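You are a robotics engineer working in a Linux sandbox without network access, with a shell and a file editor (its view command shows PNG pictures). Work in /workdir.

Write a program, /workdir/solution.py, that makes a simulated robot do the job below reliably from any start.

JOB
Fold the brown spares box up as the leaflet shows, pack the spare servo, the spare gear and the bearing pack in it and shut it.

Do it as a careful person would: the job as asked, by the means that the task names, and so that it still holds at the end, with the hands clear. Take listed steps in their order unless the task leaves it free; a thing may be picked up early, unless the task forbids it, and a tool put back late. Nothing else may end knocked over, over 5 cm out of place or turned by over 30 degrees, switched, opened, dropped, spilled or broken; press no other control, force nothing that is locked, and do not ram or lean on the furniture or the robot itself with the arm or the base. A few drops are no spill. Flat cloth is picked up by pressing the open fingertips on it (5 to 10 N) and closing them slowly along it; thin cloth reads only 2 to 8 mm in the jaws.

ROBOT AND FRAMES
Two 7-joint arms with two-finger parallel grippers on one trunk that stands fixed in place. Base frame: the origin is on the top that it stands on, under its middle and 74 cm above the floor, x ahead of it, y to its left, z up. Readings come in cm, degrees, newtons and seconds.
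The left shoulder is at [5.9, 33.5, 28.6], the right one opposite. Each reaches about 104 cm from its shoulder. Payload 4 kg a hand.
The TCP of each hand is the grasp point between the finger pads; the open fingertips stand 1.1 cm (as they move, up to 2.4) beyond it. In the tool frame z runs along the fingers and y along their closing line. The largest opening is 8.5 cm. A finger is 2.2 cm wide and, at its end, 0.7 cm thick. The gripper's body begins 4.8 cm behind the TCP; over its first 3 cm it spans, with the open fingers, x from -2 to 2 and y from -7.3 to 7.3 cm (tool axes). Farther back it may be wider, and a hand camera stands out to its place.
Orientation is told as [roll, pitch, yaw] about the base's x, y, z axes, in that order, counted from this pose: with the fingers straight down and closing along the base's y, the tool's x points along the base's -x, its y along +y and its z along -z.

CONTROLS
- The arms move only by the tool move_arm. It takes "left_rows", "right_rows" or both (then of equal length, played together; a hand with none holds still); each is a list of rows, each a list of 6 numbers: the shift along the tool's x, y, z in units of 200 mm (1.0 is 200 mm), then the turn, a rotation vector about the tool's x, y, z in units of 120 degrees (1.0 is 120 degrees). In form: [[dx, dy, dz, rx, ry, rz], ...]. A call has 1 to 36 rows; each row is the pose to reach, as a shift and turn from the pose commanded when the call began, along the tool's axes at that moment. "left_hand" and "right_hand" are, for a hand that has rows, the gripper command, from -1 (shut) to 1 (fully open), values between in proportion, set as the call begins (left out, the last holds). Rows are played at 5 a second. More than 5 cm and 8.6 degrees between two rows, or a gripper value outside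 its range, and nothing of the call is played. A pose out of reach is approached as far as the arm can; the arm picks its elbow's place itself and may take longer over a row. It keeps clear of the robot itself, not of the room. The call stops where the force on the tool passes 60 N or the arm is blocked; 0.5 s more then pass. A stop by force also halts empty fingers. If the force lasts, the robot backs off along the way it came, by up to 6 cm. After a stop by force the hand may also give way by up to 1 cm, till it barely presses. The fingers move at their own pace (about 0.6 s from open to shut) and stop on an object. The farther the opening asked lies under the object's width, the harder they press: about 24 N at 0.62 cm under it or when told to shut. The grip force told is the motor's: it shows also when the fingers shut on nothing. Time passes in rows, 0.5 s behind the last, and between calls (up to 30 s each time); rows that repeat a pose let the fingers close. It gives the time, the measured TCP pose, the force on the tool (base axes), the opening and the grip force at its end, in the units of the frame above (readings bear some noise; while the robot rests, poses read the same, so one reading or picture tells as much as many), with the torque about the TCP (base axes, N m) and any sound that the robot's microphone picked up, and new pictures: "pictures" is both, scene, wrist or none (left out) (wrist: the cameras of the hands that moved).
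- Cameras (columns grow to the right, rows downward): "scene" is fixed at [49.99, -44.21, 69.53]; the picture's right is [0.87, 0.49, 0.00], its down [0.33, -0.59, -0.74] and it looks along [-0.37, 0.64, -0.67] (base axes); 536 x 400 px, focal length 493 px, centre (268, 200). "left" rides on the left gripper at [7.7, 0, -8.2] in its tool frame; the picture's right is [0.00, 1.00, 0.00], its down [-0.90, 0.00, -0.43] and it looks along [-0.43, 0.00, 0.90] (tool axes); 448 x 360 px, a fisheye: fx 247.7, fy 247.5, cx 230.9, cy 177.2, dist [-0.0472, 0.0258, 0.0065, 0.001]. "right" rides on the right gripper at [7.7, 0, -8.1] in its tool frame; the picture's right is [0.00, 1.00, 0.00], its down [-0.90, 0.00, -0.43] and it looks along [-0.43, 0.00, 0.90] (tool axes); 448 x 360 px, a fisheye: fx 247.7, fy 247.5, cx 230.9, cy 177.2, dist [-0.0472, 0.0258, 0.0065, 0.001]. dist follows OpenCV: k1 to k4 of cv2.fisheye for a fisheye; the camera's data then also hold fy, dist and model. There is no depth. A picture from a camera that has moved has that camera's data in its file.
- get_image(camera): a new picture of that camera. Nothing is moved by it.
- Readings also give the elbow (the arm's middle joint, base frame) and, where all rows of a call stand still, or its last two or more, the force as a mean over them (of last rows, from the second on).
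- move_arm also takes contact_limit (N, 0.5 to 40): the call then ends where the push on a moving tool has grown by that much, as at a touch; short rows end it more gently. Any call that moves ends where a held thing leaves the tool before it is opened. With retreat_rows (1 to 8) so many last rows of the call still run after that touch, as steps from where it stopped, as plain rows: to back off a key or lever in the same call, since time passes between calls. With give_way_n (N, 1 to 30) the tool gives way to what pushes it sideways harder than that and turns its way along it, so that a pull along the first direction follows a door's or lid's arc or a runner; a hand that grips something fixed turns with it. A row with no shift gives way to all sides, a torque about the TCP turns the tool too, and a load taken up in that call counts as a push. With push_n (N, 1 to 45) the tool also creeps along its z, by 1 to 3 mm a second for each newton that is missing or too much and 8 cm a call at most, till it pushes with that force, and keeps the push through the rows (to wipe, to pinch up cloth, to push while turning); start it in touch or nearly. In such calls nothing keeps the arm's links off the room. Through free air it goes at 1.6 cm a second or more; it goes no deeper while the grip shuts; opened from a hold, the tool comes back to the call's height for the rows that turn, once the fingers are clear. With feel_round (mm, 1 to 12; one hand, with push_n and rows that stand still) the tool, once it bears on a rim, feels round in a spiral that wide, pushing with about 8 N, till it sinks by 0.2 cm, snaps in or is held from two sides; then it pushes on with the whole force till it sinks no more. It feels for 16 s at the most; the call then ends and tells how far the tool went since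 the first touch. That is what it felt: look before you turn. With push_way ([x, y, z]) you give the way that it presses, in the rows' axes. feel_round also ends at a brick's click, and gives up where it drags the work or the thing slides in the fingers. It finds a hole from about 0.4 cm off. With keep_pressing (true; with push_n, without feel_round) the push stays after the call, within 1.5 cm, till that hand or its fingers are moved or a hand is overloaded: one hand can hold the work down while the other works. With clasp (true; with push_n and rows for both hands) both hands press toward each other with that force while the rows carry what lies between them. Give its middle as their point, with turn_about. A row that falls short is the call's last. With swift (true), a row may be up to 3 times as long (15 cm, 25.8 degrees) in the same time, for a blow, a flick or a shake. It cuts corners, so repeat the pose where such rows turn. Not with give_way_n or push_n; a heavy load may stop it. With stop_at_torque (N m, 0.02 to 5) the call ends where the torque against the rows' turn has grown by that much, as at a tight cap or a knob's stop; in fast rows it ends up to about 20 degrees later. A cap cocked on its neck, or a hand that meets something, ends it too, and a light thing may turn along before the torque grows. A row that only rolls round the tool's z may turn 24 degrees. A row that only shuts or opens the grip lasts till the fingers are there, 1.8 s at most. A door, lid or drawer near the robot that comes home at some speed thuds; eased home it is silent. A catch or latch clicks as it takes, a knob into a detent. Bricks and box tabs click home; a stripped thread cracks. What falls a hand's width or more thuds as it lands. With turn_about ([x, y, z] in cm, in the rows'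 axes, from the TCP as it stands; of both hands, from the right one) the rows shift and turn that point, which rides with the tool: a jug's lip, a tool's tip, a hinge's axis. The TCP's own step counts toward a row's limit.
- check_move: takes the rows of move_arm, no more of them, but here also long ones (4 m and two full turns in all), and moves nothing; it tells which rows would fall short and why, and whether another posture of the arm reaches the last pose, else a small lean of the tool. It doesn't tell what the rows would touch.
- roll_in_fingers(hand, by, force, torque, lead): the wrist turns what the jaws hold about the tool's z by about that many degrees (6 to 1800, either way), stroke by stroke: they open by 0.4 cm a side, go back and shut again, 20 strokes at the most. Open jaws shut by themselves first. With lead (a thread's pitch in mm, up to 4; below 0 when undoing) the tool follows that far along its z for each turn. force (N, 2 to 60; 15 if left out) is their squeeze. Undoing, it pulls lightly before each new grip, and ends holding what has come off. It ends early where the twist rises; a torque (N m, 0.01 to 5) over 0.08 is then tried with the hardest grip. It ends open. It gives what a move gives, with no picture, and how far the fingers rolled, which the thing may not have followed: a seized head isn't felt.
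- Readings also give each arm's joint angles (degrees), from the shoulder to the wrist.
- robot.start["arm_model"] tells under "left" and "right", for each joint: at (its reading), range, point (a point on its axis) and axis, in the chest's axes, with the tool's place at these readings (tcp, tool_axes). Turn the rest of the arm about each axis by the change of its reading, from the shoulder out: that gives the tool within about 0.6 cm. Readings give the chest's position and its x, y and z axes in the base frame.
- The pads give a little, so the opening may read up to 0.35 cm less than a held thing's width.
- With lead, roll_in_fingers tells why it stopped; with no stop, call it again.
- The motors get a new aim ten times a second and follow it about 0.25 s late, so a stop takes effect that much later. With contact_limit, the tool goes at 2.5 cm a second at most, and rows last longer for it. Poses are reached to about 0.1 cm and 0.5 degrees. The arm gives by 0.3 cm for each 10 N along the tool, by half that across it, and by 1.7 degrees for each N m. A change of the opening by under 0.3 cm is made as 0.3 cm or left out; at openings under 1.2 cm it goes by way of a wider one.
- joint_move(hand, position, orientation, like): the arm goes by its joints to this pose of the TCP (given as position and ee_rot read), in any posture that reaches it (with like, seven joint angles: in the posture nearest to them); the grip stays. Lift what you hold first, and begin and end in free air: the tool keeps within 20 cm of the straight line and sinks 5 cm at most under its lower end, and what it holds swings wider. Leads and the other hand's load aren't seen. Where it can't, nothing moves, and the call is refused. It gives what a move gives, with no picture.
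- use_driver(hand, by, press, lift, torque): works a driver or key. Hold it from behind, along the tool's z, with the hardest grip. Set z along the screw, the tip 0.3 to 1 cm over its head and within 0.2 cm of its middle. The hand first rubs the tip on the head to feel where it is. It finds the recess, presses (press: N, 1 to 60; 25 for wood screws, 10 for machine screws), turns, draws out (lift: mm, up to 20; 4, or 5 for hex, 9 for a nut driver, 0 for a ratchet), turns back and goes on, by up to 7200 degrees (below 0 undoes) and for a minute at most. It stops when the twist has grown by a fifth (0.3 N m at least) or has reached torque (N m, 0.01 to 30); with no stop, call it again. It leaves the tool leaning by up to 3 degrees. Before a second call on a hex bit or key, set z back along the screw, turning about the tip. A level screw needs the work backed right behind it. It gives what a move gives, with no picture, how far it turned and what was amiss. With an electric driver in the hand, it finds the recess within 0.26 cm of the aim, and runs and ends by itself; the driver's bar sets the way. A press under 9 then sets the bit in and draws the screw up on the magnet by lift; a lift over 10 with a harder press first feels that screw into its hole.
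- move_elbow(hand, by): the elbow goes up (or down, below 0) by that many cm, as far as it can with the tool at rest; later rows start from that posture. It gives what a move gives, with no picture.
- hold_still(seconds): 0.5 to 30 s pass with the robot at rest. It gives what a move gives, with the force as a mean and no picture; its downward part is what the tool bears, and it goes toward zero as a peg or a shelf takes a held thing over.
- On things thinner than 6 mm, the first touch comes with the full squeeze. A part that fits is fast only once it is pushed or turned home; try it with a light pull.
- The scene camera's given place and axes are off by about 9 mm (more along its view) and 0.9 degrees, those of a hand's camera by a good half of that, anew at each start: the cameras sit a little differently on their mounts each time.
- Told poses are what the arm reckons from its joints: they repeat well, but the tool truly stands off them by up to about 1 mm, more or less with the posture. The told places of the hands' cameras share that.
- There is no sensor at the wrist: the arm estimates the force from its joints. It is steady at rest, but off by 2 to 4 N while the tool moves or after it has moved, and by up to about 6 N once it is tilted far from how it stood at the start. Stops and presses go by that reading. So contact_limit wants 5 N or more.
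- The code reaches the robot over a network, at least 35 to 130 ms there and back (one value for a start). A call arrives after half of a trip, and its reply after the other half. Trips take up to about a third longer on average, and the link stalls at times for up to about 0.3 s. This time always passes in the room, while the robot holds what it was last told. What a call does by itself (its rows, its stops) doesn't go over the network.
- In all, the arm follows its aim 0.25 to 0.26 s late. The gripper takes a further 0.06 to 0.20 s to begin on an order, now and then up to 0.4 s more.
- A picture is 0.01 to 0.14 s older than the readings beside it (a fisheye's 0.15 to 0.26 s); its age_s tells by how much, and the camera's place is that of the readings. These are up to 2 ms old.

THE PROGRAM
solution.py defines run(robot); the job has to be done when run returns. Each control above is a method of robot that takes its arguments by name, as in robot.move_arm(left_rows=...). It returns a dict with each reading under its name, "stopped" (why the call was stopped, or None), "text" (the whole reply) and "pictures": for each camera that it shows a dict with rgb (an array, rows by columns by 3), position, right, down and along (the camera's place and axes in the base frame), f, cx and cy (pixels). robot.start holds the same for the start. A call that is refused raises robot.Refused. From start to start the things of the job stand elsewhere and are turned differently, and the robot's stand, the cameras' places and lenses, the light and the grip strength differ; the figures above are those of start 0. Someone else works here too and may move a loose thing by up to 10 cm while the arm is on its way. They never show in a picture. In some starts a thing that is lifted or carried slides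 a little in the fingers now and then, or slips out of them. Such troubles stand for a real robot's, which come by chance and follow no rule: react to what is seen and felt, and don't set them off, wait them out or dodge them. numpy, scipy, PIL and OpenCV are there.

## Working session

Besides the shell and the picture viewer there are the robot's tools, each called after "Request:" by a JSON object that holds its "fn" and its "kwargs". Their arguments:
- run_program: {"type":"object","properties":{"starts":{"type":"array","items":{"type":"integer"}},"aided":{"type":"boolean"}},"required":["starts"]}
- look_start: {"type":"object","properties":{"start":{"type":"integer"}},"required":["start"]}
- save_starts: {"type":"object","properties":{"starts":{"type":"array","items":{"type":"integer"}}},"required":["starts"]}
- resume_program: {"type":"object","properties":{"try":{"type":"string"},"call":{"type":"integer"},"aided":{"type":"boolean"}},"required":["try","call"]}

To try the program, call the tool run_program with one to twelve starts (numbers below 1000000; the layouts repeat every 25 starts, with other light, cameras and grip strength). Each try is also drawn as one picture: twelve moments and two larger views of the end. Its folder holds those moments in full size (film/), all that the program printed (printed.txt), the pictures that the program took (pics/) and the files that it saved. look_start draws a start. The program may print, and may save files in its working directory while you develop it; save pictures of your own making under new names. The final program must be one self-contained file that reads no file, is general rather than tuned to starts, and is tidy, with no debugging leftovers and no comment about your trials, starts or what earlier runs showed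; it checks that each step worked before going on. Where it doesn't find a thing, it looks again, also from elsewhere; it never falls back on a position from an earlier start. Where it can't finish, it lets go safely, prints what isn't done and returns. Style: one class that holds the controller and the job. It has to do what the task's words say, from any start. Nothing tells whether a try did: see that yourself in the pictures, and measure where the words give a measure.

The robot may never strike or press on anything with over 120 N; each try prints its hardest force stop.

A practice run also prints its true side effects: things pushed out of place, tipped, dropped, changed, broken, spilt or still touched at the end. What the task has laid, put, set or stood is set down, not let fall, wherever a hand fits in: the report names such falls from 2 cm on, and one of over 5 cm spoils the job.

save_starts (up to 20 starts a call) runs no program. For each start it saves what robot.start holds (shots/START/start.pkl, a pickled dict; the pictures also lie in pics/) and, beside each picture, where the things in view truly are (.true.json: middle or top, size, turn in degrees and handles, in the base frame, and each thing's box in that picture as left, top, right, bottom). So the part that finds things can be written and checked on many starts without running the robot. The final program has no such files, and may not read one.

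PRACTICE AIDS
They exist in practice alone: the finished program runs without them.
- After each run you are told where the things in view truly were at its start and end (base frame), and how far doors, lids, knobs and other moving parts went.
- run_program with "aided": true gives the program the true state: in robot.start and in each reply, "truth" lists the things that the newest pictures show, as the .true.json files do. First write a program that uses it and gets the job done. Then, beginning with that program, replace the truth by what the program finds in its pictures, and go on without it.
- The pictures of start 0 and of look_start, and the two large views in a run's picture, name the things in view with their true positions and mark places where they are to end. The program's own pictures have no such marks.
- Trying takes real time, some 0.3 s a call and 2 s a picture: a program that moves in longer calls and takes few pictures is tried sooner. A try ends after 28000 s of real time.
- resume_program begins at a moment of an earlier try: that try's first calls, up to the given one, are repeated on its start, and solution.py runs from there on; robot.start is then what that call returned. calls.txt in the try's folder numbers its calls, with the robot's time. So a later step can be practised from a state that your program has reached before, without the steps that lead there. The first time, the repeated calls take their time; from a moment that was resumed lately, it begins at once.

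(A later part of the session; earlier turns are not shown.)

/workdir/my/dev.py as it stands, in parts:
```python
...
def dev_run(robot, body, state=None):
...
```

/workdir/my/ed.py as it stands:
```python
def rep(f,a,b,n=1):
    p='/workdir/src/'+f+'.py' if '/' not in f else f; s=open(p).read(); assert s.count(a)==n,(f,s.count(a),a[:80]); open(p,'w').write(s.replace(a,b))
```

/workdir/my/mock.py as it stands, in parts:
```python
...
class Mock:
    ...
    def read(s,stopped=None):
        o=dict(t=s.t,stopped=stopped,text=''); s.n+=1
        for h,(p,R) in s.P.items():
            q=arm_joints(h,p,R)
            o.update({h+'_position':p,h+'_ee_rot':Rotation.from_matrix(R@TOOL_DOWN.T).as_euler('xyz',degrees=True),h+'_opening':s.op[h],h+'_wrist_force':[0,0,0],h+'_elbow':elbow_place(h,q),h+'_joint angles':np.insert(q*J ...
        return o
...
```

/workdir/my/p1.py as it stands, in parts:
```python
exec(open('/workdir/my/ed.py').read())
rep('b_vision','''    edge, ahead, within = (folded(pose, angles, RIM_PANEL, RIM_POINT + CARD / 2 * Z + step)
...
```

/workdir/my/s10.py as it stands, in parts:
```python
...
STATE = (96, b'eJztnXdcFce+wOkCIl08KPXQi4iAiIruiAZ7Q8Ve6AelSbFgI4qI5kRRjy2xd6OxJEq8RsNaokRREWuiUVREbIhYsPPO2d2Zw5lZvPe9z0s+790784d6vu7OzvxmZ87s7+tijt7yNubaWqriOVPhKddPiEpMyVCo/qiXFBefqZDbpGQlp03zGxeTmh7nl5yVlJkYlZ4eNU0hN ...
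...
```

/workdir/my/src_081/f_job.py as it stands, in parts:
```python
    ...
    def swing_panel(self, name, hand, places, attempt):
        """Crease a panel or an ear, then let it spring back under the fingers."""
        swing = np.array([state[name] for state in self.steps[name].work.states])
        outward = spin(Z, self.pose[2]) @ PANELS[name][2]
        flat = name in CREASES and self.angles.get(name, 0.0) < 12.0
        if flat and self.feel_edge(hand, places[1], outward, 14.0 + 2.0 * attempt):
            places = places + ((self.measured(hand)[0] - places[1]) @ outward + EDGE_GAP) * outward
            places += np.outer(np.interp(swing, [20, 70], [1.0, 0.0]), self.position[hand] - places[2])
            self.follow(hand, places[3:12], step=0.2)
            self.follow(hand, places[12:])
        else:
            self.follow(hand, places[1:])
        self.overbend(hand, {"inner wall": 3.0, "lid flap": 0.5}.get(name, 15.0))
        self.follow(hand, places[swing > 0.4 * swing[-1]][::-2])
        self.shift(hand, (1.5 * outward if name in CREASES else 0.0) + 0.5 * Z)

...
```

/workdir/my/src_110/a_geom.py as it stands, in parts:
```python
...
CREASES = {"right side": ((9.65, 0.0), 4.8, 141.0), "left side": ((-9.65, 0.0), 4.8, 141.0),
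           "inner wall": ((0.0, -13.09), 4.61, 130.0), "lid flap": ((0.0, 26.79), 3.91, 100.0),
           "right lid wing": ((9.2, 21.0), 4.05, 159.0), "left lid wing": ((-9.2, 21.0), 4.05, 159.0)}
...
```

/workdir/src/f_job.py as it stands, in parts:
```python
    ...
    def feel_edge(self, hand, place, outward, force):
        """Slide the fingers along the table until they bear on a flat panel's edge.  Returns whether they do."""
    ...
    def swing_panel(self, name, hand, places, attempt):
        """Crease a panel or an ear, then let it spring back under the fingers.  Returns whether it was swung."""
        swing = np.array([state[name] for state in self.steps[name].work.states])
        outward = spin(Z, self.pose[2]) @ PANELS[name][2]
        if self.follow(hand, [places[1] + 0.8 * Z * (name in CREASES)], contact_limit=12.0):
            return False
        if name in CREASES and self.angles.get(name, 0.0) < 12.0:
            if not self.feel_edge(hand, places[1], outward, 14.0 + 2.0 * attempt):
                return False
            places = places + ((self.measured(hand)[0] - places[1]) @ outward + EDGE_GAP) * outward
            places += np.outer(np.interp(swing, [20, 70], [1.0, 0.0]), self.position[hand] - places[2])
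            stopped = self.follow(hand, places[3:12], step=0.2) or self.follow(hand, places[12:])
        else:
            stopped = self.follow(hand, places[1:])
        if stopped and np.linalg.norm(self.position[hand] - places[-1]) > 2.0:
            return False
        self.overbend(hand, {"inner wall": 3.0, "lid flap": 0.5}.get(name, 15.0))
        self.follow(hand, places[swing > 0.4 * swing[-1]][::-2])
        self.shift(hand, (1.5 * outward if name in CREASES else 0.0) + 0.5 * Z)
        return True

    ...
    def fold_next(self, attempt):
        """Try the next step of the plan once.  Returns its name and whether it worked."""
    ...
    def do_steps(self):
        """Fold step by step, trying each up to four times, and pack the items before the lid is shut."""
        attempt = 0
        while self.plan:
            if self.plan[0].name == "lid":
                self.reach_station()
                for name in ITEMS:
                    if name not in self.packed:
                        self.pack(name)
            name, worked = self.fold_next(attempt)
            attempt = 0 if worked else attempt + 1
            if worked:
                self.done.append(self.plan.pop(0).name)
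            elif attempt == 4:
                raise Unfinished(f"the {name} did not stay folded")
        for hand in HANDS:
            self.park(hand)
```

```bash
cd /workdir; ls -la runs/116_start12318 2>&1 | head; wc -l runs/116_start12318/calls.txt 2>/dev/null; tail -3 runs/116_start12318/calls.txt 2>/dev/null | cut -c1-200; grep -E "STOP|FAILED|UNFIN|unlikely|calibrate|seek|nudge|close|heard: [^c]|hover|moved|refused|SHORT" runs/116_start*/log.txt | sed 's/runs.116_start//; s/.log.txt//' | cut -c1-170 | head -50; for d in runs/116_start*; do echo $d $(grep -c "carry" $d/log.txt) $(grep -c "tow" $d/log.txt); done
```

```text
ls: cannot access 'runs/116_start12318': No such file or directory
280014:    425 STOP stopped in row 3 (right hand): the arm was blocked; the commanded pose is now the measured one
39023:    22 STOP stopped in row 2 (left hand): the held thing left the tool; the commanded pose is now the measured one
39023:    791 STOP stopped in row 2 (left hand): the held thing left the tool; the commanded pose is now the measured one
39023:    792 STOP stopped in row 1 (left hand): the held thing left the tool; the commanded pose is now the measured one
4406:  NOTE close ['right', 'left', 'scene']
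52302:  NOTE box moved 55 [ 14.    3.5 176.2] [ 13.6   1.8 174.3]
52302:  NOTE box moved 76 [ 11.6 -11.1 174.5] [ 11.3 -13.5 171.9]
52302:  NOTE box moved 112 [ 22.6 -23.6 170.4] [ 24.  -24.2 171.1]
601139:    427 STOP stopped in row 3 (right hand): the arm was blocked; the commanded pose is now the measured one
66110:  NOTE seek 11 spare gear
66110:    510 SHORT right hand out of reach, approached as far as the arm can: row 21 (row 21: joint 1 at its end (1 is at the shoulder); short by 3.0 cm and 5.0 degrees)
66110:  NOTE seek 714 spare servo
731001:  NOTE seek 11 bearing pack
77741:  NOTE close ['left', 'left', 'scene']
870020:  NOTE close ['right', 'left', 'scene']
870020:  NOTE close ['right', 'left', 'scene']
870020:  NOTE close ['left', 'left', 'scene']
870020:  FAILED right lid wing
870020:  NOTE unlikely
870020:  NOTE close ['left', 'right', 'scene']
870020:  NOTE unlikely
870020:  FAILED right lid wing
918205:  NOTE seek 11 spare gear
runs/116_start280014 5 3
runs/116_start39023 6 9
runs/116_start4406 7 6
runs/116_start52302 4 6
runs/116_start555516 6 3
runs/116_start601139 5 3
runs/116_start66110 5 6
runs/116_start731001 5 7
runs/116_start77741 6 3
runs/116_start870020 6 6
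runs/116_start918205 5 5
```

```bash
cd /workdir && grep -B8 -A6 "blocked" runs/116_start280014/log.txt | cut -c1-190; sed -n 422,428p runs/116_start280014/calls.txt | cut -c1-260; echo; grep -A32 -m1 -E "== [0-9]+ right lid wing" runs/116_start870020/log.txt | cut -c1-190
```

```text
  by right x 1.0 -0.0 0.0 z 0.0 0.0 -1.0 hold 0.0 5.4 2.6 z -0.0 -0.6 -0.8
  hold [-0.01, 0.03] [ 0.   3.1 37.6] 
  look 380 [26.6 36.1  2. ] err [-0.07, -0.02, 0.6]  {'iw': (35, 34), 'fw': (51, 50)}
== 380 wall top t=646
  by right x -0.0 -1.0 0.0 z -0.2 0.0 -1.0 hold 0.0 5.9 3.0 z -0.0 -0.6 -0.8
  hold [-0.02, -0.01] [-1.9  5.5 45.3] 
  roll True peak 17 
    423 heard: click, click
    425 STOP stopped in row 3 (right hand): the arm was blocked; the commanded pose is now the measured one
  look 439 [26.5 35.8  2. ] err [-0.02, 0.01, 0.27]  {'ls': (89, 89), 'fw': (89, 89), 'rs': (89, 89)}
== 439 lid flap t=740
  posture 443 left 42 bend 35.6 True 2.6s 2
  tow 458 [26. 36.  2.] -> [ 26.3  26.7 -42.5] goal [ 26.  27. -43.]
  posture 460 left 17 bend 35.3 True 2.4s 0
  by left x 0.0 1.0 0.0 z 0.2 -0.0 -1.0 hold 0.6 15.9 2.8 z -0.2 0.2 -0.9
422 715.6 s move_arm
423 716.8 s move_arm
424 718.0 s move_arm
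425 719.6 s move_arm
426 720.4 s move_arm
427 722.0 s move_arm
428 723.3 s move_arm

== 616 right lid wing t=1094
  by right x -1.0 0.0 0.0 z 0.0 0.4 -0.9 hold -4.5 22.4 3.0 z -0.0 -0.6 -0.8
  hold [0.02, 0.01] [-3.9 -3.5 35.3] 
  edge True -0.08 lag 1.46 z -0.11 F 13.4 -1.0 
  look 655 [ 29.   18.7 -32. ] err [-0.03, -0.12, 0.11]  {'llw': (116, 94), 'rlw': (19, 24)}
  NOTE close ['left', 'left', 'scene']
  look 673 [ 29.   18.7 -32. ] err [-0.09, -0.1, 0.2]  {'llw': (116, 94), 'rlw': (0, 24)}
  FAILED right lid wing
== 673 right lid wing t=1196
  NOTE look took 9 calls
  by right x 1.0 -0.0 -0.0 z 0.0 0.4 -0.9 hold -3.0 24.8 3.0 z -0.0 -0.3 -0.9
  hold [0.01, 0.02] [-6.6 -3.9 38.3] 
  edge False -1.6 lag 0.56 z 0.09 F 7.5 2.2 NOTE
  NOTE unlikely
  look 719 [ 29.   18.7 -32. ] err [-0.24, 0.03, 0.1]  {'llw': (116, 94), 'rlw': (33, 31)}
  posture 728 right 11 bend 34.8 True 1.4s 1
  NOTE close ['left', 'right', 'scene']
  NOTE unlikely
  look 734 [ 29.   18.7 -32. ] err [-0.1, -0.06, 0.15]  {'llw': (116, 94), 'rlw': (32, 31)}
  FAILED right lid wing
== 734 right lid wing t=1282
  by right x -1.0 0.0 0.0 z 0.0 0.2 -1.0 hold -3.0 24.8 3.0 z -0.0 -0.3 -0.9
  hold [0.01, 0.02] [-8.9 -4.4 42.5] 
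  look 766 [ 29.   18.7 -32. ] err [-0.13, -0.05, -0.5]  {'llw': (116, 94), 'rlw': (93, 94)}
== 766 back wall t=1342
  by left x 0.0 1.0 0.0 z 0.0 0.0 -1.0 hold 2.0 -1.0 2.9 z 0.4 0.4 -0.8
  hold [-0.02, -0.02] [  1.2 -14.5  38.8] 
  look 793 [ 29.1  18.9 -32. ] err [-0.22, -0.12, 0.23]  {'llw': (116, 94), 'lid': (-3, 4), 'bw': (42, 38)}
== 793 pack spare servo
  carry 809 spare servo [ 27. -50. -62.] -> [ 22.8 -46.3 -60.1] True ([22.6, -46.6, 1.0], 0)
  carry 833 spare servo [ 23. -46. -60.] -> [23.9 20.3 28.6] True ([24.4, 20.1, 1.3], 0)
== 833 pack spare gear
  carry 855 spare gear [  2. -54.   0.] -> [30.4 21.7  0. ] True ([30.6, 21.5, 1.3], 0)
```

Request:
{"fn": "save_starts", "kwargs": {"starts": [12318]}}

```text
start 12318: the simulator could not run this start; take another
```

```bash
cd /workdir && rm -rf my/src_116 && cp -r src my/src_116 && python - <<'F'
exec(open('/workdir/my/ed.py').read())
rep('f_job', '''        if name in CREASES and self.angles.get(name, 0.0) < 12.0:
            if not self.feel_edge(hand, places[1], outward, 14.0 + 2.0 * attempt):
                return False
''', '''        flat = name in CREASES and self.angles.get(name, 0.0) < 12.0
        if flat and self.feel_edge(hand, places[1], outward, 14.0 + 2.0 * min(attempt, 3)):
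''')
rep('f_job', '''trying each up to four times''', '''trying each up to six times''')
rep('f_job', '''elif attempt == 4:''', '''elif attempt == 6:''')
F
sed -n '/def swing_panel/,/return True/p' src/f_job.py
cat > my/z5.py <<'F'
def run(robot): dev_run(robot, lambda s: s.fold_next(1), STATE)
F
sh my/mk.sh z5 116_start870020 673
```

```text
    def swing_panel(self, name, hand, places, attempt):
        """Crease a panel or an ear, then let it spring back under the fingers.  Returns whether it was swung."""
        swing = np.array([state[name] for state in self.steps[name].work.states])
        outward = spin(Z, self.pose[2]) @ PANELS[name][2]
        if self.follow(hand, [places[1] + 0.8 * Z * (name in CREASES)], contact_limit=12.0):
            return False
        flat = name in CREASES and self.angles.get(name, 0.0) < 12.0
        if flat and self.feel_edge(hand, places[1], outward, 14.0 + 2.0 * min(attempt, 3)):
            places = places + ((self.measured(hand)[0] - places[1]) @ outward + EDGE_GAP) * outward
            places += np.outer(np.interp(swing, [20, 70], [1.0, 0.0]), self.position[hand] - places[2])
            stopped = self.follow(hand, places[3:12], step=0.2) or self.follow(hand, places[12:])
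        else:
            stopped = self.follow(hand, places[1:])
        if stopped and np.linalg.norm(self.position[hand] - places[-1]) > 2.0:
            return False
        self.overbend(hand, {"inner wall": 3.0, "lid flap": 0.5}.get(name, 15.0))
        self.follow(hand, places[swing > 0.4 * swing[-1]][::-2])
        self.shift(hand, (1.5 * outward if name in CREASES else 0.0) + 0.5 * Z)
        return True
```

Request:
{"fn": "resume_program", "kwargs": {"try": "116_start870020", "call": 673, "aided": true}}

```text
start 870020: the program ran to its end; ended at 1277 s after 42 calls; force stops 0; side effects: none; picture: runs/118_start870020/film.png
truly, at the start (base frame, cm): brown spares box middle [12.4, -14.9, 0.2], turned 177.0 degrees; spare servo middle [15.3, 21.7, 1.0], turned 127.0 degrees; brown spares box inside top [12.4, -15.1, 0.3], turned 177.0 degrees; spare gear middle [1.0, 9.4, 1.0], turned 35.0 degrees; bearing pack middle [16.9, -56.8, 1.1], turned 1.0 degrees; box leaflet middle [41.6, -22.0, 13.3], turned -103.0 degrees; brown spares box left front ear middle [25.1, -5.4, 0.2], turned to -0.0 degrees (shut 90.0, open 0.0); brown spares box left side middle [24.5, -15.6, 0.2], turned to 0.0 degrees (shut 90.0, open 0.0); brown spares box front wall middle [13.0, -4.9, 0.2], turned to -0.0 degrees (shut 90.0, open 0.0); brown spares box left back ear middle [23.9, -25.6, 0.2], turned to 0.0 degrees (shut 90.0, open 0.0); brown spares box wall top middle [13.2, -2.2, 0.2], turned to -0.0 degrees (shut 90.0, open 0.0); brown spares box inner wall middle [13.3, 0.5, 0.2], turned to 0.0 degrees (shut 90.0, open 0.0); brown spares box left lid wing middle [22.3, -35.5, 0.2], turned to 0.0 degrees (shut 90.0, open 0.0)
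truly, at the end (base frame, cm): brown spares box middle [29.0, 18.7, 0.2], turned -32.0 degrees; spare servo middle [26.2, -50.4, 1.0], turned 120.0 degrees; brown spares box inside top [29.1, 18.8, 0.3], turned -32.0 degrees; spare gear middle [2.0, -54.4, 1.0], turned -145.0 degrees; bearing pack middle [16.9, -56.8, 1.1], turned 1.0 degrees; brown spares box left lid wing middle [31.9, 40.4, 2.0], turned to 94.3 degrees (shut 90.0, open 0.0); brown spares box right lid wing middle [47.3, 30.7, 2.0], turned to 93.4 degrees (shut 90.0, open 0.0); brown spares box lid flap middle [43.9, 42.4, 1.7], turned to 51.7 degrees (shut 90.0, open 0.0); brown spares box lid middle [39.4, 35.3, 0.2], turned to 0.1 degrees (shut 90.0, open 0.0); brown spares box back wall middle [34.3, 27.2, 0.2], turned to -0.1 degrees (shut 90.0, open 0.0); brown spares box left back ear middle [27.0, 28.6, 2.6], turned to 90.1 degrees (shut 90.0, open 0.0); brown spares box right back ear middle [38.6, 20.7, 2.6], turned to 100.1 degrees (shut 90.0, open 0.0); brown spares box right side middle [37.2, 13.5, 2.6], turned to 89.1 degrees (shut 90.0, open 0.0); brown spares box left side middle [20.8, 23.8, 2.6], turned to 89.1 degrees (shut 90.0, open 0.0); brown spares box wall top middle [25.1, 12.5, 5.0], turned to 89.1 degrees (shut 90.0, open 0.0); brown spares box inner wall middle [25.3, 12.8, 2.6], turned to 90.1 degrees (shut 90.0, open 0.0)
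truly, parts that move: brown spares box left front ear turns from 90 (shut) to 0 (open) degrees: -0 at the start, -8.9 to 155.8 on the way, 89.6 at the end; brown spares box left side turns from 90 (shut) to 0 (open) degrees: 0 at the start, 0 to 138.8 on the way, 89.1 at the end; brown spares box front wall turns from 90 (shut) to 0 (open) degrees: -0 at the start, -0.1 to 90.9 on the way, 89.4 at the end; brown spares box left back ear turns from 90 (shut) to 0 (open) degrees: 0 at the start, -8.9 to 155.6 on the way, 90.1 at the end; brown spares box wall top turns from 90 (shut) to 0 (open) degrees: -0 at the start, -2 to 90 on the way, 89.1 at the end; brown spares box inner wall turns from 90 (shut) to 0 (open) degrees: 0 at the start, 0 to 124.6 on the way, 90.1 at the end; brown spares box left lid wing turns from 90 (shut) to 0 (open) degrees: 0 at the start, 0 to 157.5 on the way, 94.3 at the end; brown spares box right front ear turns from 90 (shut) to 0 (open) degrees: -0 at the start, -8.4 to 156.2 on the way, 89.6 at the end
FINISHED
```

```bash
cd /workdir && cut -c1-190 runs/117_start870020/log.txt | head -20; grep -h -B3 -A3 "held thing" runs/116_start39023/log.txt | cut -c1-170
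```

```text
plan [  11.   17. -165.] 91s  | [   8.   14. -165.] ls:10 | [  29.  -31. -105.] rs:7 lfe:5 rbe:7 | [  29.  -34. -105.] lbe:5 | [  23.  -22. -165.] rfe:4 iw:5 | [  23.  -2
    22 STOP stopped in row 2 (left hand): the held thing left the tool; the commanded pose is now the measured one
  carry 29 bearing pack [ 25. -17.  -6.] -> [ 24.4 -17.2  -3.9] True ([24.5, -17.2, 1.1], 0)
  NOTE unwind 31 left [-96.2, -36.0, -148.2, 70.3, -18.4, 78.5, -46.2] True
  posture 41 left 24 bend 36.6 True 1.8s 1
--
== 749 pack spare gear
  carry 780 spare gear [15. 54.  0.] -> [ 28.3 -32.7   0. ] True ([28.2, -32.9, 1.3], 0)
== 780 pack bearing pack
    791 STOP stopped in row 2 (left hand): the held thing left the tool; the commanded pose is now the measured one
    792 STOP stopped in row 1 (left hand): the held thing left the tool; the commanded pose is now the measured one
  carry 800 bearing pack [42. 38.  1.] -> [42.  38.4 10.4] True ([42.0, 38.5, 1.1], 0)
  carry 825 bearing pack [42. 38. 10.] -> [ 21.8 -29.4 -30. ] True ([22.3, -29.5, 1.4], 0)
== 825 lid t=1366cut: runs/117_start870020/log.txt: No such file or directory
```

```bash
cd /workdir && cut -c1-190 runs/118_start870020/log.txt | head -12; cat src/*.py > solution.py && cp solution.py my/solution_119.py && python -m py_compile solution.py && awk 'length > 120' solution.py | wc -l; python -m pyflakes solution.py 2>&1 | head -3; grep -n -i -E "truth|open\(|pickle|debug|TODO|start [0-9]|trial|print\(" solution.py; wc -l solution.py
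```

```text
== 673 right lid wing t=1196
  by right x -1.0 0.0 0.0 z 0.0 0.4 -0.9 hold -4.5 22.4 3.0 z -0.0 -0.6 -0.8
  hold [0.02, 0.01] [-4.  -0.9 38.6] 
  edge False -1.66 lag 0.69 z 0.31 F 7.7 2.5 NOTE
  look 42 [ 29.   18.7 -32. ] err [-0.17, -0.09, -0.2]  {'rlw': (99, 93), 'llw': (116, 94)}
FINISHED
t=1277 calls=42 real=33
0
python3.13: No module named pyflakes
1009:        trials = np.arange(-44.0 if "ear" in name else -6.0, 125.0, 2.0)
1010:        scores = np.array([likeness(views, pose, {**angles, name: a}) for a in trials])
1011:        scores -= 0.25 * np.minimum(np.abs(trials - guess.get(name, 0.0)), 30.0)
1012:        angles[name] = float(trials[np.argmax(np.convolve(scores - scores.min(), [1, 2, 3, 2, 1], "same"))])
2204:            print(f"Stopped: {trouble}.  Not done: {', '.join(unfolded + unpacked) or 'clear the hands'}.")
2207:            print("The box is folded, packed and shut.")
2211 solution.py
```

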